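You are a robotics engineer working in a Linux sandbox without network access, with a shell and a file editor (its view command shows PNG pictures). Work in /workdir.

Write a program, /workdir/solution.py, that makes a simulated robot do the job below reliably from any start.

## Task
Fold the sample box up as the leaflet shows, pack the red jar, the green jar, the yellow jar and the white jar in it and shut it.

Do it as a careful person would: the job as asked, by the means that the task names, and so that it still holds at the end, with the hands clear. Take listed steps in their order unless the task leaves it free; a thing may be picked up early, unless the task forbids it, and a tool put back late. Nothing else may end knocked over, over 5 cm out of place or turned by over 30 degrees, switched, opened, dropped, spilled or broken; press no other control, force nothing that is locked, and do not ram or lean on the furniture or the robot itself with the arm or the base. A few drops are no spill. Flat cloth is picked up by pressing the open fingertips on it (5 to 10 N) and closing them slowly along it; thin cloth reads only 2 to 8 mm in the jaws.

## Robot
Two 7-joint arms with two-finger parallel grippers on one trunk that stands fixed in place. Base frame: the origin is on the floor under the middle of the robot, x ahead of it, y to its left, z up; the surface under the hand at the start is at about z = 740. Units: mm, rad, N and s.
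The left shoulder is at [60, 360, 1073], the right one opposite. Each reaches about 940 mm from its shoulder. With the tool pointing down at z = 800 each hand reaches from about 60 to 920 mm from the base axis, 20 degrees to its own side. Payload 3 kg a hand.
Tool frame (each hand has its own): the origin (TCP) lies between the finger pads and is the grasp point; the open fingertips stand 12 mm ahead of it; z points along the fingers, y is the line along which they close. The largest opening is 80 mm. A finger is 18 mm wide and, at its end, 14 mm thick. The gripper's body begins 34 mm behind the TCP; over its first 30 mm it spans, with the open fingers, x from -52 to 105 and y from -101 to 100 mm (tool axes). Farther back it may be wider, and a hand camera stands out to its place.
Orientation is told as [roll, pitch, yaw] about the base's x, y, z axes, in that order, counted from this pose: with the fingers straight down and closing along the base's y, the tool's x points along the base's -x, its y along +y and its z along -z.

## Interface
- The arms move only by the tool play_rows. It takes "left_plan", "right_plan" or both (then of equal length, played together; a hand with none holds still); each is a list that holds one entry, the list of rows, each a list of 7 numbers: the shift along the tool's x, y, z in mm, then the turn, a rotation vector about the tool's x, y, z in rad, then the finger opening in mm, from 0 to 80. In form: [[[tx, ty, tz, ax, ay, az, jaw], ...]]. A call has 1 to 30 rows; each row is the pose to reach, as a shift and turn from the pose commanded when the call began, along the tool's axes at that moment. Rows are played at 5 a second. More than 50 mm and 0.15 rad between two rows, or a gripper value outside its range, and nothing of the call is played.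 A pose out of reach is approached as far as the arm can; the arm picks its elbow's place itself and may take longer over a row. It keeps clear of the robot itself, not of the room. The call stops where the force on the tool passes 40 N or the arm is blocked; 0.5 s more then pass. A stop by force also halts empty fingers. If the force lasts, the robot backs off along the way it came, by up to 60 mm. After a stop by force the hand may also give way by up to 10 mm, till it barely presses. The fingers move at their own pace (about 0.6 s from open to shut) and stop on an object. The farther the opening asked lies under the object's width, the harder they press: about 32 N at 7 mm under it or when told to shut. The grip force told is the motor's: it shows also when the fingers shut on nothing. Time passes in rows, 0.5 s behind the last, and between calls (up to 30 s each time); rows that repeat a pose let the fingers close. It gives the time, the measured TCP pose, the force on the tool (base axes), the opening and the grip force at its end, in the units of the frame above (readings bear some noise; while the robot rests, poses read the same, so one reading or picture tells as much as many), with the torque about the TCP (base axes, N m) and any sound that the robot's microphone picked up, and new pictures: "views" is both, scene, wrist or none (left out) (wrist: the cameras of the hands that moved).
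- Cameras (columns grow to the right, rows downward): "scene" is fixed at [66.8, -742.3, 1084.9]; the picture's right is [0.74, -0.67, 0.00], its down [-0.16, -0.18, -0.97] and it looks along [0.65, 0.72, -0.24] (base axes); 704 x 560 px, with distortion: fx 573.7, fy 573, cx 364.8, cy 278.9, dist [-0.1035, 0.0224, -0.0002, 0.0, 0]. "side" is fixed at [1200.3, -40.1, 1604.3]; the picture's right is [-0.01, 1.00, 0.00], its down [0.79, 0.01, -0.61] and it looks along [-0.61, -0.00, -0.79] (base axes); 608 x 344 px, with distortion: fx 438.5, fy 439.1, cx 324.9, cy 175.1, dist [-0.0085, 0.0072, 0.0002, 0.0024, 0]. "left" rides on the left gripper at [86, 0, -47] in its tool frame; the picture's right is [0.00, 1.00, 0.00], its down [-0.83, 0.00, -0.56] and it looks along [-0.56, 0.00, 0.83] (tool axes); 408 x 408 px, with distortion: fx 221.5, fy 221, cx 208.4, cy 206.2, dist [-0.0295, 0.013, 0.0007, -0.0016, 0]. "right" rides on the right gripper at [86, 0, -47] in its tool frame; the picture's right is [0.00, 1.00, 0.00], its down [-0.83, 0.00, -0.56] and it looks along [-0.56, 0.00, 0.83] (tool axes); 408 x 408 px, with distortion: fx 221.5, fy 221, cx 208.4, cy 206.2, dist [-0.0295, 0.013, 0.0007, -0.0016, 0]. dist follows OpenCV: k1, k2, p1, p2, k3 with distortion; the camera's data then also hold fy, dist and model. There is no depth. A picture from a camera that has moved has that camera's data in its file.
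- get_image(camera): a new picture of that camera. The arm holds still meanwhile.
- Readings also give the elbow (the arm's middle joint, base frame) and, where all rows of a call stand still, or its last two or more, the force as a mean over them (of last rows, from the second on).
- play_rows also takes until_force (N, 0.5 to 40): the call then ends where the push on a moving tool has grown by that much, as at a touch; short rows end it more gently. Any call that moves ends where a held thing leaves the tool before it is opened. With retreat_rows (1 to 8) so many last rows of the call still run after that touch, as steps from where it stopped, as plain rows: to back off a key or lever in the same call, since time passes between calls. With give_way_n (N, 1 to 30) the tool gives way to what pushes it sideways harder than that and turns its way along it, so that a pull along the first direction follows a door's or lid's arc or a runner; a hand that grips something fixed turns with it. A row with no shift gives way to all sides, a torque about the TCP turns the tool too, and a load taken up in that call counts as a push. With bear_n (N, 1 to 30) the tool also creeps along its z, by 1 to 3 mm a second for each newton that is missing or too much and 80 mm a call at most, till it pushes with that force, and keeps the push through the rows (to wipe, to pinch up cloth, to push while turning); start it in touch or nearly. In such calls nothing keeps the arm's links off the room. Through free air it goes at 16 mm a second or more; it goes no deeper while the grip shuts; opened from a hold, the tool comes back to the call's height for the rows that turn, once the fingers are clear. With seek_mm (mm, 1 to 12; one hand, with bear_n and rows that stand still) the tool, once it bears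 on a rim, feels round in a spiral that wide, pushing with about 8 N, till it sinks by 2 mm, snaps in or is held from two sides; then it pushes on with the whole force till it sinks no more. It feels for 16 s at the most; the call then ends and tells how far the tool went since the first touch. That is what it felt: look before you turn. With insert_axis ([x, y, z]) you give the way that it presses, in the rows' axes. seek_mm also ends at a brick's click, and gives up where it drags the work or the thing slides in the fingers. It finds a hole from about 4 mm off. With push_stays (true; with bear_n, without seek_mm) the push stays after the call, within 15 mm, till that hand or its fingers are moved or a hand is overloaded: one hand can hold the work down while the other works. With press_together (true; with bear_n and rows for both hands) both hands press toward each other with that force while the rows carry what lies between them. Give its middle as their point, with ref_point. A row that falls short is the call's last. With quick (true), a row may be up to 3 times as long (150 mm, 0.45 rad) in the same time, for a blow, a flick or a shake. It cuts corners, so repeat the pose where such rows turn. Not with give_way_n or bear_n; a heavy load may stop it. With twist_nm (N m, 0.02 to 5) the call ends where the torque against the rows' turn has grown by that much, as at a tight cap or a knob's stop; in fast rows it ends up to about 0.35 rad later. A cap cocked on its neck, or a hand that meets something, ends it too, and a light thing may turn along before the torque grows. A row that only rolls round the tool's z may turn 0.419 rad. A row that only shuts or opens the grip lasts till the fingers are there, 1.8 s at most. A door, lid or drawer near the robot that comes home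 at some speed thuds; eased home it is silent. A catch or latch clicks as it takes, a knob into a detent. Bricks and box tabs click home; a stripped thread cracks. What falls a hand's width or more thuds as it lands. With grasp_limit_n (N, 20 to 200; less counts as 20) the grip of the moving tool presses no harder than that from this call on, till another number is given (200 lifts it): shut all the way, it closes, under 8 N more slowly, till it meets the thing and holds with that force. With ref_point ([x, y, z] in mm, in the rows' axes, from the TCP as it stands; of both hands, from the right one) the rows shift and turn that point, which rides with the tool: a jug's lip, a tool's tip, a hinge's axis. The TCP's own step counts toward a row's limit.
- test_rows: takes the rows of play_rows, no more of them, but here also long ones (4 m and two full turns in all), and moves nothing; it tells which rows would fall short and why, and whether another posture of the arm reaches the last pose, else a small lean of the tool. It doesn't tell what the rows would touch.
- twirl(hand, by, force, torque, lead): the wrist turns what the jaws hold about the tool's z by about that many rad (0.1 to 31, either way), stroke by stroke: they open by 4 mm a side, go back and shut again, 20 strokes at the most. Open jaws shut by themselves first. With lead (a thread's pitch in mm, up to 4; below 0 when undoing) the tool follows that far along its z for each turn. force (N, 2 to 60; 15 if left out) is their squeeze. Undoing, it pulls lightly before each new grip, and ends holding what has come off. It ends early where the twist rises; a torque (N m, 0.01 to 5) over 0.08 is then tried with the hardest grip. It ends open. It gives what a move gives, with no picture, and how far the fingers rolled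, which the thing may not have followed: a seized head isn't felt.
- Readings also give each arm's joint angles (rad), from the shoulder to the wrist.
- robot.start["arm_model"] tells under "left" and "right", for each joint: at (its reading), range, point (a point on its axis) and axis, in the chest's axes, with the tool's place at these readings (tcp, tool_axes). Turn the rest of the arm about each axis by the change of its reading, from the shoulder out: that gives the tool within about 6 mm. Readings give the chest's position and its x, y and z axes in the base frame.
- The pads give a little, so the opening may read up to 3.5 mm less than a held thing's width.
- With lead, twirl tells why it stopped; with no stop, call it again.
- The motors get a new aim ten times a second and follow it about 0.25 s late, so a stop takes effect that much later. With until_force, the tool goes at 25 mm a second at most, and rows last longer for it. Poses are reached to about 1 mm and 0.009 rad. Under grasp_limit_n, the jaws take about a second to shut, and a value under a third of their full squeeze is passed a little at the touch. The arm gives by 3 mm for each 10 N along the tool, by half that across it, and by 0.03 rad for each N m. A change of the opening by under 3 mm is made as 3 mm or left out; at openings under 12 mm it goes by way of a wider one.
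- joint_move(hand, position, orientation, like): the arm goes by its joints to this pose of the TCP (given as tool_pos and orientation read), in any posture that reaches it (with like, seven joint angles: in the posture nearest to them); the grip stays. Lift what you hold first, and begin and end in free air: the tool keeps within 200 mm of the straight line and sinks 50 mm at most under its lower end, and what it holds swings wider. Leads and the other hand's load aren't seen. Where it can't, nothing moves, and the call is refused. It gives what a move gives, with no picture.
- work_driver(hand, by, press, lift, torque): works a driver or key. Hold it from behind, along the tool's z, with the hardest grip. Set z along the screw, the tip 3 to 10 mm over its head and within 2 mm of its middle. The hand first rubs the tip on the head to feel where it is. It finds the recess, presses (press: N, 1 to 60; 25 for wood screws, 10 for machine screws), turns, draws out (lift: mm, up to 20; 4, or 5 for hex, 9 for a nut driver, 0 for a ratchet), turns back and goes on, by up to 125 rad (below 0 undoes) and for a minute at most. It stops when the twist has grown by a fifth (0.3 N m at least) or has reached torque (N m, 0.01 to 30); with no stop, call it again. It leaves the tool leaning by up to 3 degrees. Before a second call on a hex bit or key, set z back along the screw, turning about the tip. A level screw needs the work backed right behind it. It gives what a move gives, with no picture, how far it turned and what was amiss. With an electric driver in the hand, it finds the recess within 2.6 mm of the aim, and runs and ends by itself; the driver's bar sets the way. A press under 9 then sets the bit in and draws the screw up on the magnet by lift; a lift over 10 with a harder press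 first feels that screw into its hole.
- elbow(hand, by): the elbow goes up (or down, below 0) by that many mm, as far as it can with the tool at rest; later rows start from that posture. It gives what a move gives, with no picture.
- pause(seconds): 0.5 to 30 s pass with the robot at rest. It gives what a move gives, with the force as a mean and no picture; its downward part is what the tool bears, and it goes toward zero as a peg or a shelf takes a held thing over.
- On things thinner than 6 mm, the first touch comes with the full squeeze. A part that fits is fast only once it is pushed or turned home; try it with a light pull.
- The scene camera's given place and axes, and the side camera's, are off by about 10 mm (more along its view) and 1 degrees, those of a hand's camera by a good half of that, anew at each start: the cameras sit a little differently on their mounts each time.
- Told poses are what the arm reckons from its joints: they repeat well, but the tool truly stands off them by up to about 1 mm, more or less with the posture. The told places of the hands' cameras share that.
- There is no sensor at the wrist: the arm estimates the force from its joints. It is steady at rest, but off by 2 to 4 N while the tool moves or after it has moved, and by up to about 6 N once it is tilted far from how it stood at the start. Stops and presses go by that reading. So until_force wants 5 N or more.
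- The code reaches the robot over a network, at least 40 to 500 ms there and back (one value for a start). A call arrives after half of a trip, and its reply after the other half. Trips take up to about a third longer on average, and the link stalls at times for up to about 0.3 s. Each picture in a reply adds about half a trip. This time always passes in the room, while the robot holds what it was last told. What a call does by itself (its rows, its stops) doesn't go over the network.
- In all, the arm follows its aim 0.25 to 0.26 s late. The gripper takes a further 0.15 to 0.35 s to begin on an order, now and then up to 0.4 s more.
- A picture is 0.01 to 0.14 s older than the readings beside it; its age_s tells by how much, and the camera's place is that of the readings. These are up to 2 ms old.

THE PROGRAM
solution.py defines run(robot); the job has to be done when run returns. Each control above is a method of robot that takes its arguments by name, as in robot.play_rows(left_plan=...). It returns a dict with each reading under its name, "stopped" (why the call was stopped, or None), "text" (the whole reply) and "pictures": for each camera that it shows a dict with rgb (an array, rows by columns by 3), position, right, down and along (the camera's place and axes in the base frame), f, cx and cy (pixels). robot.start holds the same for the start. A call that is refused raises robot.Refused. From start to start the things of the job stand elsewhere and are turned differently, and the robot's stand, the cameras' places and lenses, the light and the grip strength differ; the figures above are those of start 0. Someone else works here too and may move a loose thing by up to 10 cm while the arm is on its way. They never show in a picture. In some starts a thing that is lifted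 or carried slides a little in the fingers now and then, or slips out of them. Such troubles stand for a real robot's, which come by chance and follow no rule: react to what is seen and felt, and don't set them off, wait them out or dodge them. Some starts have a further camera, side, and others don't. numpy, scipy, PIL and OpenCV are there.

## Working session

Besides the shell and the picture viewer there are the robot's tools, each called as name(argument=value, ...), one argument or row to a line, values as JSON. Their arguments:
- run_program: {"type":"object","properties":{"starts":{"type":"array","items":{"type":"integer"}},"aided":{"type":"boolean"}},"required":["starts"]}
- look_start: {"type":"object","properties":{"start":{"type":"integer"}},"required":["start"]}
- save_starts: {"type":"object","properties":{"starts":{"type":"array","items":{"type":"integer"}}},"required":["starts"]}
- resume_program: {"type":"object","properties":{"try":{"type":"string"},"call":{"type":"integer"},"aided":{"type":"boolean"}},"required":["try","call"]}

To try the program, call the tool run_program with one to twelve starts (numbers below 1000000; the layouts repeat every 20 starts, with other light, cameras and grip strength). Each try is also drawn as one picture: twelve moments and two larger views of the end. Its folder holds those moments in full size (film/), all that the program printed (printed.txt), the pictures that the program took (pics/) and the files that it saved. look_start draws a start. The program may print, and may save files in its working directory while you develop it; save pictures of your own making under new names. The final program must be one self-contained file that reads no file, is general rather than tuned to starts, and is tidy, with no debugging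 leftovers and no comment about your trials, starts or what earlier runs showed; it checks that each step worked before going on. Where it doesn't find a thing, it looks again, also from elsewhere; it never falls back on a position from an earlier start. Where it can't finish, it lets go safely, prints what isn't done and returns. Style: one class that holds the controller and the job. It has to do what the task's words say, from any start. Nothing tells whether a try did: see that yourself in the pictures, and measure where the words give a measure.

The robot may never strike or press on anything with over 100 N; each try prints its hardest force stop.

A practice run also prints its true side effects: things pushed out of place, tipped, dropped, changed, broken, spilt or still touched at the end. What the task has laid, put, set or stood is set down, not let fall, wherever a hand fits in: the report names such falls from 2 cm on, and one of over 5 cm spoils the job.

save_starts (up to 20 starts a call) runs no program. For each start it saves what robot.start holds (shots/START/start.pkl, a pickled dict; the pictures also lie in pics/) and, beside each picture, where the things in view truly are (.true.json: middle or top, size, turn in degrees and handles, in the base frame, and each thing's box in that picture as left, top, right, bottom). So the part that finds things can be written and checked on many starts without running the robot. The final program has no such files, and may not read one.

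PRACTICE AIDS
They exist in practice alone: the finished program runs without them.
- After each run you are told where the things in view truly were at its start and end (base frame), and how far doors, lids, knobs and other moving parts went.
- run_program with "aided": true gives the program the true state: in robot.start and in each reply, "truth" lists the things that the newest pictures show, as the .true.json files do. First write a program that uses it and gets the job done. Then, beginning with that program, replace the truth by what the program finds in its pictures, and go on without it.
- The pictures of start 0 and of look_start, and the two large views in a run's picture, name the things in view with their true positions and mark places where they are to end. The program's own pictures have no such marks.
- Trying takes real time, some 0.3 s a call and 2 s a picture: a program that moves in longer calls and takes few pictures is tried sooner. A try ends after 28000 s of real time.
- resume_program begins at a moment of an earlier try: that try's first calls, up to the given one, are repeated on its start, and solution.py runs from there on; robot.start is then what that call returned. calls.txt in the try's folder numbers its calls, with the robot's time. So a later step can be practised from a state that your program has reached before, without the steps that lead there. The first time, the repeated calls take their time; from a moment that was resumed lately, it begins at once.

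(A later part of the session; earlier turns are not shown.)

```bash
            spot = next((spot for spot in spots if not self.in_the_way(spot - (0, 45), target)
                         and all(np.linalg.norm(spot - place) > 85 for other, place in self.jars.items() if other != name)), None)
            if spot is None:
                raise RuntimeError(f'there is no room to set the {name} jar aside')
            self.set_down(spot, self.pick_up(name), lift=45)
        if names:
            self.look()

    def slide(self, target):
        """Presses on both ends of the box and draws it over the table."""
        points = {'left': vec(0, -73, WALL) if self.rolled() else vec(0, -165, CARD), 'right': vec(0, 160, CARD)}
        tools = {'left': self.within_reach('left', points['left'], lean(0, -8) @ FRONT), 'right': lean(0, 4) @ BACK}

        def ways(poses, up):
            return {hand: [self.at(points[hand] + Z * up, tools[hand], self.foot(tools[hand]), 0, pose) for pose in poses]
                    for hand in HANDS}
        self.move(ways([self.pose], 60))
        self.check_unmoved(*HANDS)
        self.move(ways([self.pose], 6), step=15)
        self.move(ways([self.pose], -4), step=2, rest=1)
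        way = target - self.pose
        lag = np.clip(way * 0.3, (-3, -2, -1), (3, 2, 1))       # the arms give a little
        poses = [self.pose + f * (way + lag) for f in np.linspace(0.2, 1, 5)]
        self.move(ways(poses, -4), step=7, rest=1)
        self.move(ways(poses[-1:], 12), step=8)
        self.pose = target
        self.look()

    # ------------------------------------------------------------------ folding one panel

    def find_edge(self, hand, edge, outward, tool):
        """Feels for a flat panel's free edge with the side of the closed fingertips; gives where it is."""
        foot = self.foot(tool, toward=-outward)
        sunk = (tool @ (foot - self.foot(tool)))[2]
        outside = edge + 8 * outward + sunk * Z
        self.go(hand, self.at(outside + 30 * Z, tool, foot, 0))
        self.go(hand, self.at(outside + 4 * Z, tool, foot), step=10)
        on_table = self.go(hand, self.at(outside - 2 * Z, tool, foot), step=1, until_force=5)
        outside[2] = np.clip(self.aimed(hand, foot)[2] - sunk + 0.7, -0.5, 1.5) + sunk if on_table else 0.5 + sunk
        self.go(hand, self.at(outside, tool, foot), step=1)
        if not self.touch(hand, self.at(outside - 16 * outward, tool, foot)):
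            raise RuntimeError("a panel's edge was not felt")
        return self.aimed(hand, foot)

    def lift_edge(self, hand, edge, outward, length, tool, top, press, creep=0.06, dwell=3):
        """Presses against a flat panel's edge and lifts it by friction, so that it stays a little off the table."""
        foot = self.foot(tool, toward=-outward)
        found = self.find_edge(hand, edge, outward, tool)
        crease = found - length * outward
        self.go(hand, self.at(found - press * outward, tool, foot), step=2)
        self.go(hand, [self.at(crease + (length - press - creep * a) * swing(outward, a)[0], tool, foot)
                       for a in np.arange(2, top + 0.1, 3)], step=8, rest=5 * dwell)
        self.go(hand, self.shifted(hand, 22 * outward + 4 * Z), step=8)
        return found

    def bend(self, name, place, length, tool, goal, radius, dwell=7):
        """Bends a panel that stands off the table over to `goal` degrees with the right hand and lets it spring back."""
        outward, start = PANELS[name][2], self.angles[name]
        foot, crease = self.foot(tool, toward=-outward), vec(*place, CARD / 2)
        floor = 2 + (tool @ (foot - self.foot(tool)))[2]
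        drop = max(crease[2] + length * np.sin(np.radians(min(start, 16))) - floor, 1)

        def point(a):
            along, normal = swing(outward, a)
            if a >= 90:
                return crease + radius * along + 1.5 * normal
            return (crease + (length - np.interp(a, (40, 80), (2.5, 0))) * along + np.interp(a, (40, 80), (0, 1.5)) * normal
                    - Z * np.interp(a, (16, 30, 90), (drop, max(drop, 12), length - radius)))
        outside = point(start) + 11 * outward
        outside[2] = floor if start < 24 else outside[2] - 2
        self.go('right', self.at(outside * (1, 1, 0) + 75 * Z, tool, foot, 0))
        self.go('right', self.at(outside + 20 * Z, tool, foot))
        self.go('right', self.at(outside, tool, foot), step=8)
        if start < 24 and self.touch('right', self.at(outside - 15 * outward, tool, foot)):
            crease += outward * ((self.aimed('right', foot) - crease) @ outward - length * np.cos(np.radians(15)))
        first = 15 if start < 24 else start - 3
        self.go('right', [self.at(point(a), tool, foot) for a in np.linspace(first, goal, int((goal - first) / 6) + 2)], step=10)
        self.wait(dwell)
        self.go('right', [self.at(point(a), tool, foot) for a in np.linspace(goal, 0.45 * goal, 6)], step=14)
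        self.go('right', self.shifted('right', 6 * outward + 45 * Z))
        self.angles[name] = max(start, 0.63 * (goal - 12))

    def crease(self, name, place, length, tool, goal, radius, dwell=7, lifting_tool=None):
        """Lifts a panel off the table if it still lies flat, and bends it over."""
        outward = PANELS[name][2]
        if self.angles[name] < 10:
            edge, lifting_tool = vec(*place, 0) + length * outward, tool if lifting_tool is None else lifting_tool
            self.go('right', self.at(edge + 10 * outward + 85 * Z, lifting_tool, jaw=0))
            self.lift_edge('right', edge, outward, length, lifting_tool, top=40, press=4.3)
            self.angles[name] = 17
        self.bend(name, place, length, tool, goal, radius, dwell)

    # ------------------------------------------------------------------ the leaflet's steps

    def start_side(self, side, sign):
        self.make_room(*[(245, 0, 130)] * (sign < 0))
        self.hold('left', (0, -60, CARD), lean(0, -14) @ FRONT, 80, 25)
        self.go('right', self.at((sign * 150, 110, 100), lean(0, 12) @ BACK, jaw=0))
        self.crease(side + ' side', (sign * 86.5, 55), 53.5, lean(0, 12) @ BACK, 62, 43, dwell=4)

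    def stand_side(self, side, sign, attempt):
        self.make_room(*[(245, -45, 60)] * (sign < 0))
        self.hold('left', (0, -165, CARD), lean(0, -12) @ FRONT, 80, 22)
        self.bend(side + ' side', (sign * 86.5, 0), 53.5, lean(0, 4) @ BACK, 138 + 6 * attempt, 43)

    def fold_ears(self, end, sy):
        """Sweeps both ears at one end of the standing sides inward, while the other hand holds the other end."""
        self.make_room()
        if sy > 0:
            hand = 'right'
            self.hold('left', (0, -165, CARD), lean(0, -12) @ FRONT, 80, 22)
        else:
            hand = 'left'
            self.hold('right', (0, 170, CARD), lean(0, 12) @ BACK, 80, 22)
        fingers = np.array([(9 * a, 14 * b, 0) for a in (-1, 1) for b in (-1, 1)])
        for name, sx in ((f'far {end} ear', -1), (f'near {end} ear', 1)):
            def pose(a, up=0, sx=sx):
                along, normal = (turn(Z, sx * sy * a) @ way for way in (sy * Y, sx * X))
                tool = lean(sx * np.interp(a, (45, 100), (17, 0)), sy * np.interp(a, (-10, 40), (8, 16))) @ NEAR
                corners = fingers @ tool.T
                height = np.interp(a, (30, 60, 100), (5, 9, 18)) + up - corners[:, 2].min()
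                return self.at(vec(sx * 88, sy * 73.2, height) + 38 * along + (1.5 - (corners @ normal).min()) * normal, tool, jaw=0)
            if self.angles[name] < 70:
                self.go(hand, pose(-18, 75))
                self.go(hand, pose(-18), step=15)
                self.go(hand, [pose(a) for a in np.linspace(-5, 150, 20)], step=12)
                self.wait(6)
                self.go(hand, [pose(a) for a in np.linspace(150, 72, 7)], step=14)
                self.go(hand, pose(72, 70))
                self.angles[name] = 87

    def pinch_near_side(self):
        """Takes the near side between the right hand's fingers and holds it upright."""
        def pose(a, back=0, jaw=None):
            tilt = lean(90 - a, 0)
            tool = tilt @ lean(0, 30) @ BACK
            return self.at(vec(86.5, 40, 1.5) + 30.5 * tilt[:, 2] - back * tool[:, 2], tool, jaw=jaw)
        start = min(self.angles['near side'], 89)
        self.go('right', pose(start, 70, 36))
        self.check_unmoved('right')
        self.go('right', pose(start), step=15)
        if not 1 < self.grip('right', 0) < 7:
            raise RuntimeError('the near side is not between the fingers')
        self.go('right', [pose(a) for a in np.linspace(start, 89, 5)], rest=2)

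    def roll_front(self):
        """Raises the front wall against the ears and rolls the inner wall over them."""
        self.make_room()
        self.go('left', self.at((48, -215, 110), NEAR, jaw=0))
        self.pinch_near_side()
        tab = self.shape(vec(0, 0, 0), self.angles)['near tab'][0, 0].mean(axis=0) - TABLE * Z
        ahead = 0
        if tab[2] < 20:
            found = self.lift_edge('left', vec(48, -191, 0), -Y, 113, NEAR, top=53, press=2, creep=0.1, dwell=2)
            ahead = np.clip(found[1] + 189.5, -3, 3)
            self.go('left', self.at((48, -215, 85), NEAR))

        def pose(x, y, z, jaw):
            """The outer face of the finger that is nearer to the box's middle."""
            return self.at((x, y + ahead, z), NEAR, vec(0, -jaw / 2 - 14, 12), jaw)
        self.go('left', pose(48, -203, 70, 0))
        self.go('left', pose(48, -200, 14, 0), step=12)
        way = []
        for a in range(16, 73, 4):
            _, y, z = vec(0, -76.5, -15.5) + (114 - 0.05 * a) * swing(-Y, a)[0]
            way.append(pose(48, y, z, np.interp(a, (32, 60), (0, 56))))
        self.go('left', way, step=8)
        self.go('left', [pose(np.interp(y, (-110, -40), (48, 0)), y, z, 56) for y, z in (
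            (-92, 94), (-76, 97), (-62, 97), (-50, 93), (-40, 86), (-30, 76), (-24, 68), (-20, 61))], step=5)
        for a in range(8, 65, 8):       # one finger presses the inner wall down, the other comes up behind the front wall
            along, normal = swing(Y, -a)
            _, inside, z = vec(0, -73, WALL) + np.interp(a, (8, 56), (38, 46)) * along - 2 * normal
            outside = -78.5 - np.interp(a, (16, 32), (10, 0))
            self.go('left', self.at((0, (inside + outside) / 2 + ahead - 1, z), NEAR, jaw=inside - outside), step=3, rest=2)
        for jaw in (23, 19, 15, 11, 0):
            width = max(jaw, 10)
            self.go('left', self.at((0, -79.5 + width / 2 + ahead, z + 0.08 * (27 - width)), NEAR, jaw=jaw), step=3, rest=3)
        width = self.reading['left_gripper_width']
        self.wait(3)
        self.grip('left', 40)
        self.go('left', self.shifted('left', 90 * Z))
        self.grip('right', 36)
        position, orientation = self.aim['right']
        self.go('right', (position - 90 * orientation[:, 2], orientation, None))
        self.angles.update({'front': 90, 'top': 80, 'inner': 100, 'near side': 89, 'far side': 89,
                            'near front ear': 90, 'far front ear': 90})
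        if not 6 < width < 14:
            raise RuntimeError('the inner wall did not close on the front wall')

    def lock_tabs(self, attempt):
        """Presses on the rolled wall till the inner wall's tabs click into their slots."""
        self.hold('left', (0, -73, WALL), FRONT, 70, 11 + 6 * attempt)
        self.wait(1)
        self.angles.update(top=90, inner=90)

    def hold_lid(self):
        self.hold('left', (0, 152, CARD), lean(0, -18) @ FRONT, 50, 25)

    def fold_wing(self, side, sign, attempt):
        self.make_room(*[(236, 205, 305)] * (sign < 0))
        self.hold_lid()
        self.crease(side + ' wing', (sign * 82, 243), 45.5, lean(0, 20) @ BACK, 158 + 4 * attempt, 32)

    def fold_flap(self, attempt):
        self.make_room()
        self.hold_lid()
        self.go('right', self.at((0, 335, 120), lean(0, 10) @ BACK, jaw=0))
        self.crease('flap', (0, 272.5), 44.5, lean(0, 20) @ BACK, 122 + 8 * attempt, 33, lifting_tool=NEAR)

    # ------------------------------------------------------------------ the jars

    def is_packed(self, name):
        if name not in self.jars or not self.rolled():
            return False
        x, y, _ = self.to_box(vec(*self.jars[name], TABLE))
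        return abs(x) < 68 and abs(y) < 56

    def find_jars(self, names):
        """Looks for these jars afresh, from one place after another till all are found."""
        for name in names:
            self.jars.pop(name, None)
        for place in ((540, 230), (self.pose[0], self.pose[1] + 90), (680, 260), (440, 400), (640, 80)):
            self.map_table(self.look_down({'left': place}, 330))
            if all(name in self.jars for name in names):
                return
        raise RuntimeError('a jar is not to be seen')

    def grip_for(self, name):
        """The left hand's orientation (base frame) in which its fingers keep clearest of the other jars."""
        place = self.jars[name]

        def room(yaw):
            fingers = [place + s * 35 * turn(Z, yaw)[:2, 0] for s in (-1, 1)]
            gaps = [np.linalg.norm(finger - other) for finger in fingers for key, other in self.jars.items() if key != name]
            return min(gaps + [48]) - 0.02 * abs(yaw - 10)
        tool = turn(Z, max(range(-30, 151, 10), key=room) + 180 - self.pose[2]) @ FRONT
        return turn(Z, self.pose[2]) @ self.within_reach('left', self.to_box(vec(*place, TABLE)), tool)

    def pick_up(self, name):
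        """Takes a jar from the table with the left hand; gives the orientation that it is held in."""
        self.rise(125)
        for _ in range(5):
            if name not in self.jars:
                self.find_jars([name])
            tool, expected = self.grip_for(name), self.jars[name]
            self.go('left', (vec(*expected, TABLE + 135), tool, 60), rest=1)
            view, = self.photos(['left'])
            self.jars.pop(name)
            self.map_table([view])
            if name in self.jars and np.linalg.norm(self.jars[name] - expected) < 15:
                break
        else:
            raise RuntimeError(f'the {name} jar is not where it was seen')
        tool, place = self.grip_for(name), vec(*self.jars[name], TABLE + 22)
        self.go('left', [(place + Z * up, tool, 60) for up in (80, 32)], step=25)
        if self.touch('left', (place, tool, 60), force=8) or not 34 < self.grip('left', 0) < 42:
            self.jars.pop(name)
            raise RuntimeError(f'the {name} jar is not between the fingers')
        self.carried = name
        return tool

    def set_down(self, place, tool, floor=0, lift=0):
        """Carries the held jar to a place, lowers it till it stands, and lets go."""
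        spot = vec(*place, TABLE + 22 + floor)
        position, orientation = self.aim['left']
        height = max(position[2], TABLE + 22 + lift)
        self.go('left', [(vec(*position[:2], height), orientation, 0), (vec(*place, height), tool, 0)], step=25)
        stands = self.touch('left', (spot - 3 * Z, tool, 0), force=7)
        if stands and self.aim['left'][0][2] > spot[2] + 16:
            self.go('left', (vec(*place, height), tool, 0), step=15)
            raise RuntimeError(f'something is under the {self.carried} jar')
        self.jars[self.carried], self.carried = vec(*place), None
        self.go('left', self.shifted('left', 0.7 * Z))
        self.grip('left', 47)
        self.go('left', self.shifted('left', 90 * Z), step=25)

    def pack(self, name):
        others = [self.to_box(vec(*self.jars[other], TABLE))[:2] for other in JARS if other != name and self.is_packed(other)]

        def room(slot):
            fingers = [slot + (s * 30, 0) for s in (-1, 1)]
            return min([min(np.linalg.norm(slot - other) - 44, *(np.linalg.norm(f - other) - 28 for f in fingers)) for other in others] + [0])
        slots = [vec(x, y) for y in (26, -22) for x in (-32, 32)] + [vec(x, y) for y in range(-34, 39, 6) for x in range(-40, 41, 5)]
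        slot = max(slots, key=room)
        tool = self.pick_up(name)
        if tool[2, 2] > -0.997:         # held aslant, far out: bring it nearer and take it anew
            toward = SHOULDER['left'] - self.jars[name]
            spots = (self.jars[name] + turn(Z, a)[:2, :2] @ toward * f for f in (0.12, 0.2, 0.3) for a in (0, -30, -60))
            spot = max(spots, key=lambda s: min([np.linalg.norm(s - p) for n, p in self.jars.items() if n != name] + [80]))
            self.set_down(spot, tool, lift=45)
            self.pick_up(name)
        self.set_down(self.to_base(vec(*slot, 0))[:2], turn(Z, self.pose[2]) @ FRONT, floor=CARD, lift=72)

    def check_packed(self):
        """Looks into the box from above and keeps as packed only the jars that are seen there."""
        self.jars = self.loose_jars()
        self.rise(140)
        self.go('left', self.at((0, 10, 190), FRONT, jaw=80), rest=1)
        self.map_table(self.photos(['left']))

    # ------------------------------------------------------------------ shutting the lid

    def crease_back_wall(self):
        """Lifts the lid by its flap till the back wall has taken a set and stays off the table."""
        flap = self.angles['flap']

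        def pose(a, bow=0, back=0, jaw=None):
            tool = turn(X, a + bow + flap - 90) @ NEAR
            point = vec(0, 76.5, 1.5) + sum(length * swing(Y, b)[0] for length, b in ((53, a), (143, a + bow), (22, a + bow + flap)))
            return self.at(point - back * tool[:, 2], tool, jaw=jaw)
        self.go('right', pose(0, back=90, jaw=40))
        self.go('right', pose(0), step=20)
        if not 1 < self.grip('right', 0) < 7:
            raise RuntimeError('the flap is not between the fingers')
        self.go('right', [pose(a, min(11, 0.4 * a)) for a in range(4, 65, 4)], step=20)
        self.wait(5)
        if self.reading['right_gripper_width'] < 1:
            raise RuntimeError('the flap slipped from the fingers')
        self.go('right', [pose(56, 11), pose(48, 11), pose(50), pose(42), pose(34)], step=20)
        self.grip('right', 50)
        self.go('right', pose(34, back=50))
        self.go('right', self.shifted('right', 80 * Y, jaw=0))

    def behind_lid(self, point, normal, slant, jaw):
        """Puts the right hand's leading fingertip against the lid's outer face."""
        tool = lean(0, slant) @ NEAR
        middle = vec(0, jaw / 2 + 7, 12)
        return self.at(point + normal * 7 * abs(tool[:, 1] @ normal), tool, middle, jaw)

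    def cupping(self, gap):
        """The wide open right hand: one finger behind the back wall, the other on the lid, open by `gap` degrees."""
        a = np.radians(gap)
        slant = gap + np.degrees(np.arcsin((1.5 - 1.8 * np.sin(a) + 10.5 * np.cos(a)) / 80))
        return self.at((0, 78.3, 44), lean(0, slant) @ NEAR, vec(0, -40, 12), 80)

    def raise_lid(self):
        """Pushes the lid up from behind till the back wall stands, then on over the box."""
        def rising(a, radius, slant=48, jaw=0):
            along, normal = swing(Y, a)
            return self.behind_lid(vec(0, 76.5, 1.5) + radius * along + 1.5 * normal, normal, slant, jaw)

        def closing(gap):
            along, normal = swing(Y, 180 - gap)
            point = vec(0, 76.5, 54.5) + np.interp(gap, (55, 90), (86, 119)) * along + 1.5 * normal
            return self.behind_lid(point, normal, np.interp(gap, (55, 90), (61, 55)), 80)
        self.go('right', [rising(30, 250), rising(22, 215), rising(22, 180)])
        self.go('right', [rising(a, np.interp(a, (40, 90), (180, 172)), np.interp(a, (50, 90), (48, 55)), np.interp(a, (50, 90), (0, 80)))
                          for a in np.linspace(26, 90, 13)], step=15)
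        self.go('right', [closing(gap) for gap in range(90, 59, -6)], step=15)
        self.go('right', [self.cupping(gap) for gap in (55, 50, 45, 40, 36, 32)], step=5)

    def tuck_flap(self, tool):
        """Bends the flap in with the left hand, lowers it behind the front wall, and presses the lid home."""
        def pushing(gap, droop):
            along, normal = swing(Y, 180 + droop)
            edge = vec(0, 76.5, 54.5) + 143 * swing(Y, 180 - gap)[0]
            return self.at(edge + 26 * along + (1.5 + 9 * abs(tool[:, 0] @ normal)) * normal, tool, jaw=70)
        self.aim['left'] = self.measured('left')
        self.go('left', [self.shifted('left', (0, -5, 12)), self.shifted('left', (0, -45, 20))], step=10)
        self.aim['left'] = self.measured('left')
        self.go('right', [self.cupping(gap) for gap in (28, 24)], step=5)
        position, orientation, _ = pushing(24, 36)
        self.go('left', [(position - 25 * turn(Z, self.pose[2])[:, 1], orientation, None), pushing(24, 36)], step=10)
        self.go('left', [pushing(24, droop) for droop in (42, 48, 54, 60, 66, 72, 78, 82, 86)], step=5)
        gaps = (22, 20, 18, 16.5, 15.5)
        self.move({'left': [pushing(gap, np.interp(gap, (15.5, 24), (88, 86))) for gap in gaps],
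                   'right': [self.cupping(gap) for gap in gaps]}, step=3)
        self.go('left', [self.shifted('left', (0, -12, 2)), self.shifted('left', (0, -60, 30))], step=6)
        if self.go('right', [self.cupping(gap) for gap in (12, 8, 5, 3)], step=2, until_force=22):
            raise RuntimeError('the lid catches on something')
        self.go('right', [self.cupping(gap) for gap in (1.5, 0.3)], step=2, until_force=20)
        self.wait(5)
        self.go('right', [self.shifted('right', (0, 3, 3)), self.shifted('right', (0, 10, 60))], step=4)

    def shut(self):
        flat = self.angles['back'] < 15
        if flat:
            self.make_room()
        tool = lean(0, -70) @ BACK      # nearly level, so that the lid can come down over the hand
        self.rise(270)
        self.take_posture('left', self.at((0, -150, 270), tool), wrist=(1.6, 1.1, 0.7))
        self.hold('left', (0, -70, WALL), tool, 70, 13)
        self.angles.update(back=max(self.angles['back'], 27))
        if flat:
            self.crease_back_wall()
        else:
            self.go('right', self.at((0, 330, 230), lean(0, 30) @ NEAR, jaw=0))
        self.raise_lid()
        self.angles.update(back=90, lid=90, flap=88)
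        self.tuck_flap(tool)

    def is_shut(self):
        return self.angles['back'] > 80 and self.angles['back'] + self.angles['lid'] > 176

    # ------------------------------------------------------------------ the job

    def steps(self):
        """Each step: what it is for, what does it, what measures the outcome, and whether it is done."""
        def measuring(*groups, **options):
            return lambda: self.look(*groups, **options)

        def above(angle, *creases):
            return lambda: all(self.angles[crease] > angle for crease in creases)
        yield 'find the blank', lambda _: self.survey(), lambda: None, lambda: bool(self.views)
        for side, sign in (('near', 1), ('far', -1)):
            yield (f'lift the {side} side', lambda _, s=(side, sign): self.start_side(*s),
                   measuring([side + ' side']), above(23, side + ' side'))
        for side, sign in (('far', -1), ('near', 1)):
            yield (f'stand the {side} side up', lambda n, s=(side, sign): self.stand_side(*s, n),
                   measuring([side + ' side']), above(70, side + ' side'))
        for end, sign in (('back', 1), ('front', -1)):
            ears = (f'near {end} ear', f'far {end} ear')
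            yield (f'fold the {end} ears in', lambda _, s=(end, sign): self.fold_ears(*s),
                   measuring(['near side'], ['far side'], ears[:1], ears[1:]), above(70, *ears))
        yield ('roll the front wall over the ears', lambda _: self.roll_front(), measuring(['front', 'top', 'inner']),
               lambda: self.rolled() and self.angles['top'] + self.angles['inner'] > 150)
        yield 'lock the tabs', self.lock_tabs, measuring(), lambda: self.clicks >= 2
        for side, sign in (('far', -1), ('near', 1)):
            yield (f'fold the {side} wing', lambda n, s=(side, sign): self.fold_wing(*s, n),
                   measuring([side + ' wing']), above(87, side + ' wing'))
        yield 'fold the flap', self.fold_flap, measuring(['flap']), above(60, 'flap')
        for name in JARS:
            yield (f'pack the {name} jar', lambda _, n=name: self.pack(n),
                   lambda: (self.look(), self.check_packed()), lambda n=name: self.is_packed(n))
        yield 'shut the lid', lambda _: self.shut(), measuring(['back', 'lid'], height=250), self.is_shut

    def run(self):
        steps = list(self.steps())
        for number, (what, act, measure, done) in enumerate(steps):
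            for attempt in range(4):
                if done():
                    break
                for action in (lambda: act(attempt), measure):
                    try:
                        action()
                    except (RuntimeError, self.robot.Refused) as trouble:
                        print(f'{what}: {trouble}')
                        self.let_go()
            if not done():
                self.let_go()
                print('Not done:', '; '.join(step[0] for step in steps[number:]))
                return
        print('The box is folded, packed and shut.')


def run(robot):
    BoxPacker(robot).run()
E
cat > src/z_dev.py <<'E'


# ---- development only
import pickle, traceback
SHORT = {'left side':'far side','right side':'near side','left front ear':'far front ear','right front ear':'near front ear','left back ear':'far back ear','right back ear':'near back ear','front wall':'front','wall top':'top','inner wall':'inner','back wall':'back','lid':'lid','left lid wing':'far wing','right lid wing':'near wing','lid flap':'flap'}
def ab(n): return ''.join(w[0] for w in n.split()) if ' ' in n else n[:3]
def fm(v,n=1): return '('+','.join(f'{x+0:.{n}f}' for x in v)+')'
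class Spy:
    def __init__(s, robot, dev): s.r=robot; s.dev=dev; s.start=robot.start; s.Refused=robot.Refused; s.n=0
    def __getattr__(s, k):
        def f(**kw):
            s.n+=1; r=getattr(s.r,k)(**kw); d=s.dev
            for t in r.get('truth') or []: d.T[t['name']]=t; d.Tn[t['name']]=s.n
            st=r.get('stopped')
            who='<'.join(f.name for f in traceback.extract_stack()[-2:-7:-1] if f.name not in('move','go','<lambda>','run'))
            open('trace.txt','a').write(f"{s.n} {r.get('t')} {k} {who} "+' '.join(f"{h[0].upper()}{fm(d.to_box(np.array(r[h+'_tool_pos'])))}F{fm(np.array(r[h+'_wrist_force'])@turn(Z,d.pose[2]),0)}w{r[h+'_gripper_width']:.0f}q{r[h+'_joint angles'][2]:.1f}" for h in HANDS if h+'_tool_pos' in r)+f" {(st or '')[:90]} {r.get('heard') or ''}\n")
            if st and 'changed' not in st: d.log('  stop',who,st[:100])
            if r.get('heard'): d.log('  heard',r['heard'])
            return r
        return f
class Dev(BoxPacker):
    def __init__(s, robot):
        s.T={}; s.Tn={}; s.q=None; super().__init__(Spy(robot,s))
    def log(s,*a): open('log.txt','a').write(f"[{s.robot.n} {s.reading.get('t',0):.0f}s] "+' '.join(map(str,a))+'\n')
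    def fit(s,*a,**k): s.q=super().fit(*a,**k); return s.q
    def move(s,ways,**k):
        r=super().move(ways,**k)
        for h in ways:
            e=s.measured(h)[0]-s.aim[h][0]
            if np.linalg.norm(e)>8: s.log('  SHORT',h,fm(e,0),traceback.extract_stack()[-3].name,traceback.extract_stack()[-3].lineno)
        return r
    def report(s,tag,creases=()):
        o=f'{tag} q{s.q:.2f} {fm(s.pose,0)}'; b=s.T.get('sample box')
        if b: o+=f" err{fm((s.pose[:2]-b['centre'][:2])@turn(Z,s.pose[2])[:2,:2])}y{(s.pose[2]-b['yaw']+180)%360-180:.1f}"+(f" tilt{b['tilt']}" if b['tilt'] else '')
        for k,v in SHORT.items():
            t=s.T.get('sample box '+k,{}).get('now')
            if v in creases or (t is not None and s.Tn['sample box '+k]>=s.robot.n-1 and abs(t-s.angles[v])>7): o+=f" {ab(v)}={s.angles[v]:.0f}"+(f"/{t:.0f}" if t is not None else '')
        s.log(o)
        pickle.dump({k:getattr(s,k) for k in KEEP},open(f'state_{s.robot.n:03d}.pkl','wb'))
    def jarlog(s):
        s.log('  jars',*[f"{n[0]}{fm(p-s.T[n+' jar']['centre'][:2],0) if n+' jar' in s.T else fm(p,0)}" for n,p in s.jars.items()])
    def survey(s):
        try: super().survey()
        finally:
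            s.report('survey'); e,d=s.free_table(); s.log('  mount',*[fm(m) for m in s.mount.values()],'edge',e,'depth',fm(d[40:230:20],0)); s.jarlog()
    def look(s,*g,**k):
        try: super().look(*g,**k)
        finally: s.report('look',[c for x in g for c in x])
    def slide(s,t): s.log('  slide',fm(t,0)); super().slide(t)
    def set_down(s,p,*a,**k): s.log('  set',s.carried,fm(p,0)); super().set_down(p,*a,**k)
    def pick_up(s,n):
        r=super().pick_up(n); s.jarlog(); return r
    def let_go(s):
        import sys; s.log('  TROUBLE',sys.exc_info()[1]); super().let_go()
    def steps(s):
        for what,act,m,done in list(super().steps())[FIRST:LAST]:
            def a(n,what=what,act=act): s.log('==',what,n or ''); act(n)
            yield what,a,m,done
KEEP=('clicks','mount','table_warmth','bare','pose','angles','jars')
FIRST,LAST,STATE=0,99,None
def run(robot):
    d=Dev(robot)
    if STATE:
        import base64,zlib
        for k,v in pickle.loads(zlib.decompress(base64.b64decode(STATE))).items(): setattr(d,k,v)
    d.run(); d.log('end')
E
cat > dev/mk <<'E'
#!/bin/bash
# mk [final] | mk FIRST LAST [state.pkl]
cd /workdir; cat src/a_head.py src/b_arm.py src/c_eye.py src/d_job.py > solution.py
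[ "$1" = final ] && exit
cat src/z_dev.py >> solution.py
[ -n "$1" ] && echo "FIRST,LAST=$1,$2" >> solution.py
[ -n "$3" ] && python3 -c "
import base64,zlib,sys; print('STATE=%r'%base64.b64encode(zlib.compress(open('$3','rb').read())))" >> solution.py
python3 -c "import ast;ast.parse(open('solution.py').read())"
E
cat > dev/G <<'E'
#!/bin/bash
# G [run number] : logs of the last run
n=${1:-$(ls /workdir/runs | tail -1 | cut -d_ -f1)}
for d in /workdir/runs/${n}_*${2}; do echo "## $(basename $d)"; cat $d/log.txt; grep -A12 Traceback $d/printed.txt; done
E
chmod +x dev/mk dev/G; dev/mk; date
```

```text
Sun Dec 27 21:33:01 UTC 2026
```

run_program(
  starts=[2,10],
  aided=true,
)

```text
start 2: the program ran to its end; ended at 506 s after 292 calls; force stops 0; side effects: none; picture: runs/040_start2/film.png
truly, at the start (base frame, mm): sample box middle [470.0, -57.0, 741.0], turned 180.0 degrees; red jar middle [502.0, 350.0, 755.0], turned -162.0 degrees; sample box inside top [470.0, -58.0, 743.0], turned 180.0 degrees; green jar middle [417.0, 248.0, 755.0], turned 177.0 degrees; yellow jar middle [497.0, 210.0, 755.0], turned -104.0 degrees; white jar middle [342.0, 332.0, 755.0], turned 156.0 degrees; box leaflet middle [766.0, -203.0, 873.0], turned -100.0 degrees; sample box left side middle [583.0, -57.0, 741.0], turned to -0.0 degrees (shut 90.0, open 0.0); sample box left front ear middle [584.0, 45.0, 741.0], turned to -0.0 degrees (shut 90.0, open 0.0); sample box left back ear middle [582.0, -160.0, 741.0], turned to 0.0 degrees (shut 90.0, open 0.0); sample box front wall middle [471.0, 47.0, 741.0], turned to -0.0 degrees (shut 90.0, open 0.0); sample box back wall middle [469.0, -160.0, 741.0], turned to -0.0 degrees (shut 90.0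, open 0.0); sample box wall top middle [471.0, 76.0, 741.0], turned to -0.0 degrees (shut 90.0, open 0.0); sample box inner wall middle [471.0, 106.0, 741.0], turned to -0.0 degrees (shut 90.0, open 0.0); sample box left lid wing middle [571.0, -262.0, 741.0], turned to 0.0 degrees (shut 90.0, open 0.0); sample box lid middle [469.0, -258.0, 741.0], turned to 0.0 degrees (shut 90.0, open 0.0)
truly, at the end (base frame, mm): sample box middle [481.0, -77.0, 742.0], turned -180.0 degrees; red jar middle [502.0, 350.0, 755.0], turned -162.0 degrees; sample box inside top [481.0, -79.0, 743.0], turned -180.0 degrees; green jar middle [417.0, 248.0, 755.0], turned 177.0 degrees; yellow jar middle [497.0, 210.0, 755.0], turned -104.0 degrees; white jar middle [342.0, 332.0, 755.0], turned 156.0 degrees; sample box right front ear middle [418.0, -3.0, 774.0], turned to 86.7 degrees (shut 90.0, open 0.0); sample box left front ear middle [545.0, -2.0, 774.0], turned to 86.6 degrees (shut 90.0, open 0.0); sample box wall top middle [481.0, 56.0, 742.0], turned to 0.3 degrees (shut 90.0, open 0.0); sample box front wall middle [481.0, 26.0, 742.0], turned to -0.1 degrees (shut 90.0, open 0.0); sample box inner wall middle [481.0, 85.0, 742.0], turned to 0.5 degrees (shut 90.0, open 0.0); sample box lid middle [481.0, -279.0, 741.0], turned to 0.0 degrees (shut 90.0, open 0.0); sample box lid flap middle [482.0, -372.0, 742.0], turned to 0.3 degrees (shut 90.0, open 0.0); sample box right lid wing middle [379.0, -282.0, 742.0], turned to 0.2 degrees (shut 90.0, open 0.0); sample box left lid wing middle [584.0, -282.0, 742.0], turned to 0.2 degrees (shut 90.0, open 0.0); sample box right side middle [389.0, -77.0, 768.0], turned to 77.9 degrees (shut 90.0, open 0.0)
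truly, parts that move: sample box left side turns from 90 (shut) to 0 (open) degrees: -0 at the start, -0 to 135.3 on the way, 76.3 at the end; sample box left front ear turns from 90 (shut) to 0 (open) degrees: -0 at the start, -1.2 to 148 on the way, 86.6 at the end; sample box left back ear turns from 90 (shut) to 0 (open) degrees: 0 at the start, -1.2 to 145 on the way, 84.3 at the end; sample box front wall turns from 90 (shut) to 0 (open) degrees: -0 at the start, -0.1 to 0.5 on the way, -0.1 at the end; sample box back wall turns from 90 (shut) to 0 (open) degrees: -0 at the start, -0.7 to 0.2 on the way, -0 at the end; sample box wall top turns from 90 (shut) to 0 (open) degrees: -0 at the start, -0.5 to 0.5 on the way, 0.3 at the end; sample box inner wall turns from 90 (shut) to 0 (open) degrees: -0 at the start, -0 to 0.7 on the way, 0.5 at the end; sample box left lid wing turns from 90 (shut) to 0 (open) degrees: 0 at the start, 0 to 0.2 on the way, 0.2 at the end
fold the front ears in: it found no way there; nothing moved
roll the front wall over the ears: a panel's edge was not felt
roll the front wall over the ears: a panel's edge was not felt
roll the front wall over the ears: a panel's edge was not felt
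roll the front wall over the ears: a panel's edge was not felt
Not done: roll the front wall over the ears; lock the tabs; fold the far wing; fold the near wing; fold the flap; pack the red jar; pack the green jar; pack the yellow jar; pack the white jar; shut the lid

start 10: the program ran to its end; ended at 177 s after 113 calls; force stops 0; side effects: sample box on the floor; picture: runs/040_start10/film.png
truly, at the start (base frame, mm): sample box middle [579.0, -130.0, 741.0], turned -167.0 degrees; red jar middle [633.0, 221.0, 755.0], turned -81.0 degrees; sample box inside top [579.0, -132.0, 743.0], turned -167.0 degrees; green jar middle [644.0, 160.0, 755.0], turned -97.0 degrees; yellow jar middle [662.0, 300.0, 755.0], turned -96.0 degrees; white jar middle [518.0, 234.0, 755.0], turned -180.0 degrees; sample box back wall middle [601.0, -231.0, 741.0], turned to -0.0 degrees (shut 90.0, open 0.0); sample box left side middle [689.0, -105.0, 741.0], turned to -0.0 degrees (shut 90.0, open 0.0); sample box left back ear middle [711.0, -206.0, 741.0], turned to 0.0 degrees (shut 90.0, open 0.0); sample box front wall middle [556.0, -29.0, 741.0], turned to -0.0 degrees (shut 90.0, open 0.0); sample box right side middle [468.0, -155.0, 741.0], turned to -0.0 degrees (shut 90.0, open 0.0); sample box right back ear middle [491.0, -255.0, 741.0], turned to 0.0 degrees (shut 90.0, open 0.0); sample box left front ear middle [667.0, -5.0, 741.0], turned to -0.0 degrees (shut 90.0, open 0.0); sample box wall top middle [550.0, 0.0, 741.0], turned to -0.0 degrees (shut 90.0, open 0.0); sample box lid middle [623.0, -326.0, 741.0], turned to 0.0 degrees (shut 90.0, open 0.0); sample box left lid wing middle [723.0, -307.0, 741.0], turned to 0.0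 degrees (shut 90.0, open 0.0)
truly, at the end (base frame, mm): sample box middle [93.0, -443.0, 1.0], turned 7.0 degrees; red jar middle [633.0, 221.0, 755.0], turned -81.0 degrees; sample box inside top [94.0, -445.0, 0.0], turned 7.0 degrees; green jar middle [644.0, 160.0, 755.0], turned -97.0 degrees; yellow jar middle [662.0, 300.0, 755.0], turned -96.0 degrees; white jar middle [518.0, 234.0, 755.0], turned -180.0 degrees; box leaflet middle [907.0, -24.0, 873.0], turned -97.0 degrees
truly, parts that move: sample box back wall turns from 90 (shut) to 0 (open) degrees: -0 at the start, -0 to -0 on the way, -0 at the end; sample box left side turns from 90 (shut) to 0 (open) degrees: -0 at the start, -0 to -0 on the way, -0 at the end; sample box left back ear turns from 90 (shut) to 0 (open) degrees: 0 at the start, 0 to 0.1 on the way, 0.1 at the end; sample box front wall turns from 90 (shut) to 0 (open) degrees: -0 at the start, -0 to -0 on the way, 0 at the end; sample box right side turns from 90 (shut) to 0 (open) degrees: -0 at the start, -0 to -0 on the way, -0 at the end; sample box right back ear turns from 90 (shut) to 0 (open) degrees: 0 at the start, 0 to 0 on the way, -0 at the end; sample box left front ear turns from 90 (shut) to 0 (open) degrees: -0 at the start, -0 to -0 on the way, 0 at the end; sample box wall top turns from 90 (shut) to 0 (open) degrees: -0 at the start, -0 to -0 on the way, -0 at the end
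lift the near side: the box is not to be seen
lift the near side: the box is not to be seen
lift the near side: the box has been moved
lift the near side: the box is not to be seen
lift the near side: the box has been moved
lift the near side: it found no way there; nothing moved
lift the near side: the box has been moved
lift the near side: the box is not to be seen
Not done: lift the near side; lift the far side; stand the far side up; stand the near side up; fold the back ears in; fold the front ears in; roll the front wall over the ears; lock the tabs; fold the far wing; fold the near wing; fold the flap; pack the red jar; pack the green jar; pack the yellow jar; pack the white jar; shut the lid
```

```bash
cd /workdir; dev/G
```

```text
## 040_start10
[0 0s] == find the blank 
[13 16s] survey q0.93 (581,-128,192) err(-1.9,-1.3)y-0.6
[13 16s]   mount (-1.1,4.0,-4.5,0.5,0.1,-0.9) (3.2,-2.2,-9.6,0.5,-0.3,0.4) edge 200.0 depth (424,424,424,424,424,424,816,424,424,424)
[13 16s]   jars r(0,2) g(1,0) y(-1,1) w(1,1)
[13 16s] == lift the near side 
[13 16s]   slide (280,-128,180)
[20 30s]   heard thud
[23 40s]   SHORT left (-0,19,-0) look 563
[23 40s]   SHORT right (-5,79,-2) look 563
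[28 52s]   SHORT left (0,0,-22) look_down 517
[28 52s]   SHORT right (-0,-0,-45) look_down 517
[29 53s]   SHORT left (-298,-237,-132) find_box 539
[29 53s]   SHORT right (-303,-172,-166) find_box 539
[32 56s]   SHORT right (0,0,-44) look_down 517
[33 57s]   SHORT left (-209,-98,-111) find_box 539
[33 57s]   SHORT right (-232,-42,-165) find_box 539
[36 61s]   SHORT right (-0,-0,-43) look_down 517
[37 62s]   SHORT left (-331,-302,-102) find_box 539
[37 62s]   SHORT right (-380,-270,-164) find_box 539
[39 62s] look q0.00 (300,152,183) err(-237.9,-583.4)y176.0 tilt180
[39 62s]   TROUBLE the box is not to be seen
[41 67s]   SHORT right (0,-1,-55) let_go 272
[42 71s]   SHORT left (20,-65,38) look 563
[42 71s]   SHORT right (-7,-97,8) look 563
[47 84s]   SHORT left (-0,0,-47) look_down 517
[47 84s]   SHORT right (-1,-0,-23) look_down 517
[48 84s]   SHORT left (-311,22,-168) find_box 539
[48 84s]   SHORT right (-251,99,-133) find_box 539
[51 88s]   SHORT left (-0,0,-46) look_down 517
[52 89s]   SHORT left (-240,151,-167) find_box 539
[52 89s]   SHORT right (-166,210,-110) find_box 539
[55 93s]   SHORT left (-0,-0,-46) look_down 517
[56 94s]   SHORT left (-387,-78,-167) find_box 539
[56 94s]   SHORT right (-289,-18,-101) find_box 539
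[58 94s] look q0.00 (296,36,183) err(-227.8,-467.7)y176.0 tilt180 ns=0/-0
[58 94s]   TROUBLE the box is not to be seen
[59 98s]   SHORT left (0,-0,-54) let_go 272
[60 100s] == lift the near side 1
[60 100s]   slide (280,-30,180)
[61 102s]   SHORT left (0,-0,-54) slide 1122
[63 102s]   TROUBLE the box has been moved
[81 134s] look q0.00 (944,-80,351) err(783.7,491.7)y-16.0 tilt180 ns=0/-0
[81 134s]   TROUBLE the box is not to be seen
[82 138s]   SHORT left (-14,-1,-27) let_go 272
[83 139s]   SHORT right (-26,-0,-46) let_go 272
[83 139s] == lift the near side 2
[83 139s]   slide (280,-80,180)
[84 140s]   SHORT left (-217,577,256) slide 1122
[84 140s]   SHORT right (-299,-170,247) slide 1122
[86 140s]   TROUBLE the box has been moved
[87 142s]   SHORT left (-23,-2,-45) let_go 272
[88 144s]   SHORT right (-24,1,-46) let_go 272
[89 148s]   SHORT left (-205,501,176) look 563
[89 148s]   SHORT right (-312,-262,171) look 563
[90 148s] look q0.00 (944,-80,351) err(783.7,491.7)y-16.0 tilt180 ns=0/-0
[90 148s]   TROUBLE it found no way there; nothing moved
[91 149s]   SHORT left (-22,-3,-49) let_go 272
[92 151s]   SHORT right (-25,1,-47) let_go 272
[92 151s] == lift the near side 3
[92 151s]   slide (280,-80,180)
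[93 152s]   SHORT left (-194,512,230) slide 1122
[93 152s]   SHORT right (-293,-166,242) slide 1122
[95 152s]   TROUBLE the box has been moved
[96 154s]   SHORT left (-18,-3,-42) let_go 272
[97 155s]   SHORT right (-24,1,-46) let_go 272
[98 156s]   SHORT left (-188,454,159) look 563
[98 156s]   SHORT right (-306,-258,166) look 563
[107 170s]   SHORT right (-4,-7,-0) find_box 539
[109 170s] look q0.00 (968,48,168) err(-753.8,-662.2)y161.0 tilt180 ns=0/-0
[109 170s]   TROUBLE the box is not to be seen
[110 174s]   SHORT left (-14,-0,-27) let_go 272
[111 176s]   SHORT right (-25,-0,-46) let_go 272
[111 176s]   TROUBLE None
[112 176s]   SHORT left (-26,-0,-45) let_go 272
[113 177s]   SHORT right (-25,0,-47) let_go 272
[113 177s] end
## 040_start2
[0 0s] == find the blank 
[14 17s] survey q0.92 (470,-58,180) err(0.1,1.4)y-0.5
[14 17s]   mount (1.1,-3.7,-10.3,0.1,0.2,0.2) (2.1,0.7,12.7,-0.2,1.1,0.0) edge 304.0 depth (772,708,648,660,672,684,700,724,948,948)
[14 17s]   jars r(-0,-0) g(0,1) y(1,-2) w(2,0)
[14 17s] == lift the near side 
[40 66s]   SHORT left (-4,1,-12) perch 523
[43 68s] look q0.89 (473,-59,181) err(-0.4,1.7)y-0.5 ns=19/19
[43 68s] == lift the near side 1
[60 99s]   SHORT left (-1,0,-11) perch 523
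[63 102s] look q0.91 (475,-59,181) err(-0.0,1.7)y-0.2 ns=30/30
[63 102s] == lift the far side 
[63 102s]   slide (429,-59,180)
[75 116s] look q0.89 (432,-59,180) err(-0.1,1.9)y-0.2
[102 164s]   SHORT left (-0,1,-9) perch 523
[105 166s] look q0.87 (432,-59,179) err(0.4,1.5)y0.3 fs=35/35
[105 166s] == stand the far side up 
[119 195s]   SHORT left (0,1,-9) perch 523
[122 198s] look q0.89 (431,-59,179) err(0.2,1.4)y-0.2 fs=79/79
[122 198s] == stand the near side up 
[122 198s]   slide (486,-59,180)
[133 210s] look q0.89 (485,-59,180) err(-0.0,1.3)y0.2
[147 240s]   SHORT left (0,1,-9) perch 523
[150 243s] look q0.90 (488,-59,181) err(-0.6,1.5)y-0.2 ns=77/77
[150 243s] == fold the back ears in 
[169 289s]   SHORT left (0,1,-9) perch 523
[173 295s] look q0.89 (490,-60,181) err(-0.6,2.1)y0.1 fs=75/76 ns=74/74 fbe=86/84 nbe=87/87
[173 295s] == fold the front ears in 
[192 344s]   SHORT right (-0,-1,-8) perch 523
[194 348s] look q0.89 (490,-60,181) err(1.4,2.1)y0.1 fs=75/76 ns=74/75 ffe=87/87 nfe=87/87
[194 348s]   TROUBLE it found no way there; nothing moved
[196 352s] == roll the front wall over the ears 
[209 373s]   TROUBLE a panel's edge was not felt
[217 386s] look q0.79 (489,-64,181) err(0.1,1.6)y-0.1 fro=3/0 top=-36/0 inn=36/0
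[217 386s] == roll the front wall over the ears 1
[231 410s]   TROUBLE a panel's edge was not felt
[238 420s] look q0.79 (489,-69,181) err(0.1,2.1)y-0.2 fro=3/0 top=-36/0 inn=36/1
[238 420s] == roll the front wall over the ears 2
[238 420s]   slide (482,-69,180)
[249 434s] look q0.75 (482,-69,180) err(-0.4,2.1)y0.2 top=-36/-0 inn=36/0
[263 457s]   TROUBLE a panel's edge was not felt
[270 467s] look q0.78 (482,-75,180) err(-0.7,1.7)y0.0 fro=4/0 top=-37/0 inn=37/1
[270 467s] == roll the front wall over the ears 3
[283 490s]   TROUBLE a panel's edge was not felt
[290 500s] look q0.78 (481,-79,180) err(-0.4,1.8)y-0.0 fro=3/-0 top=-36/0 inn=35/0
[290 500s]   TROUBLE None
[292 506s] end
```

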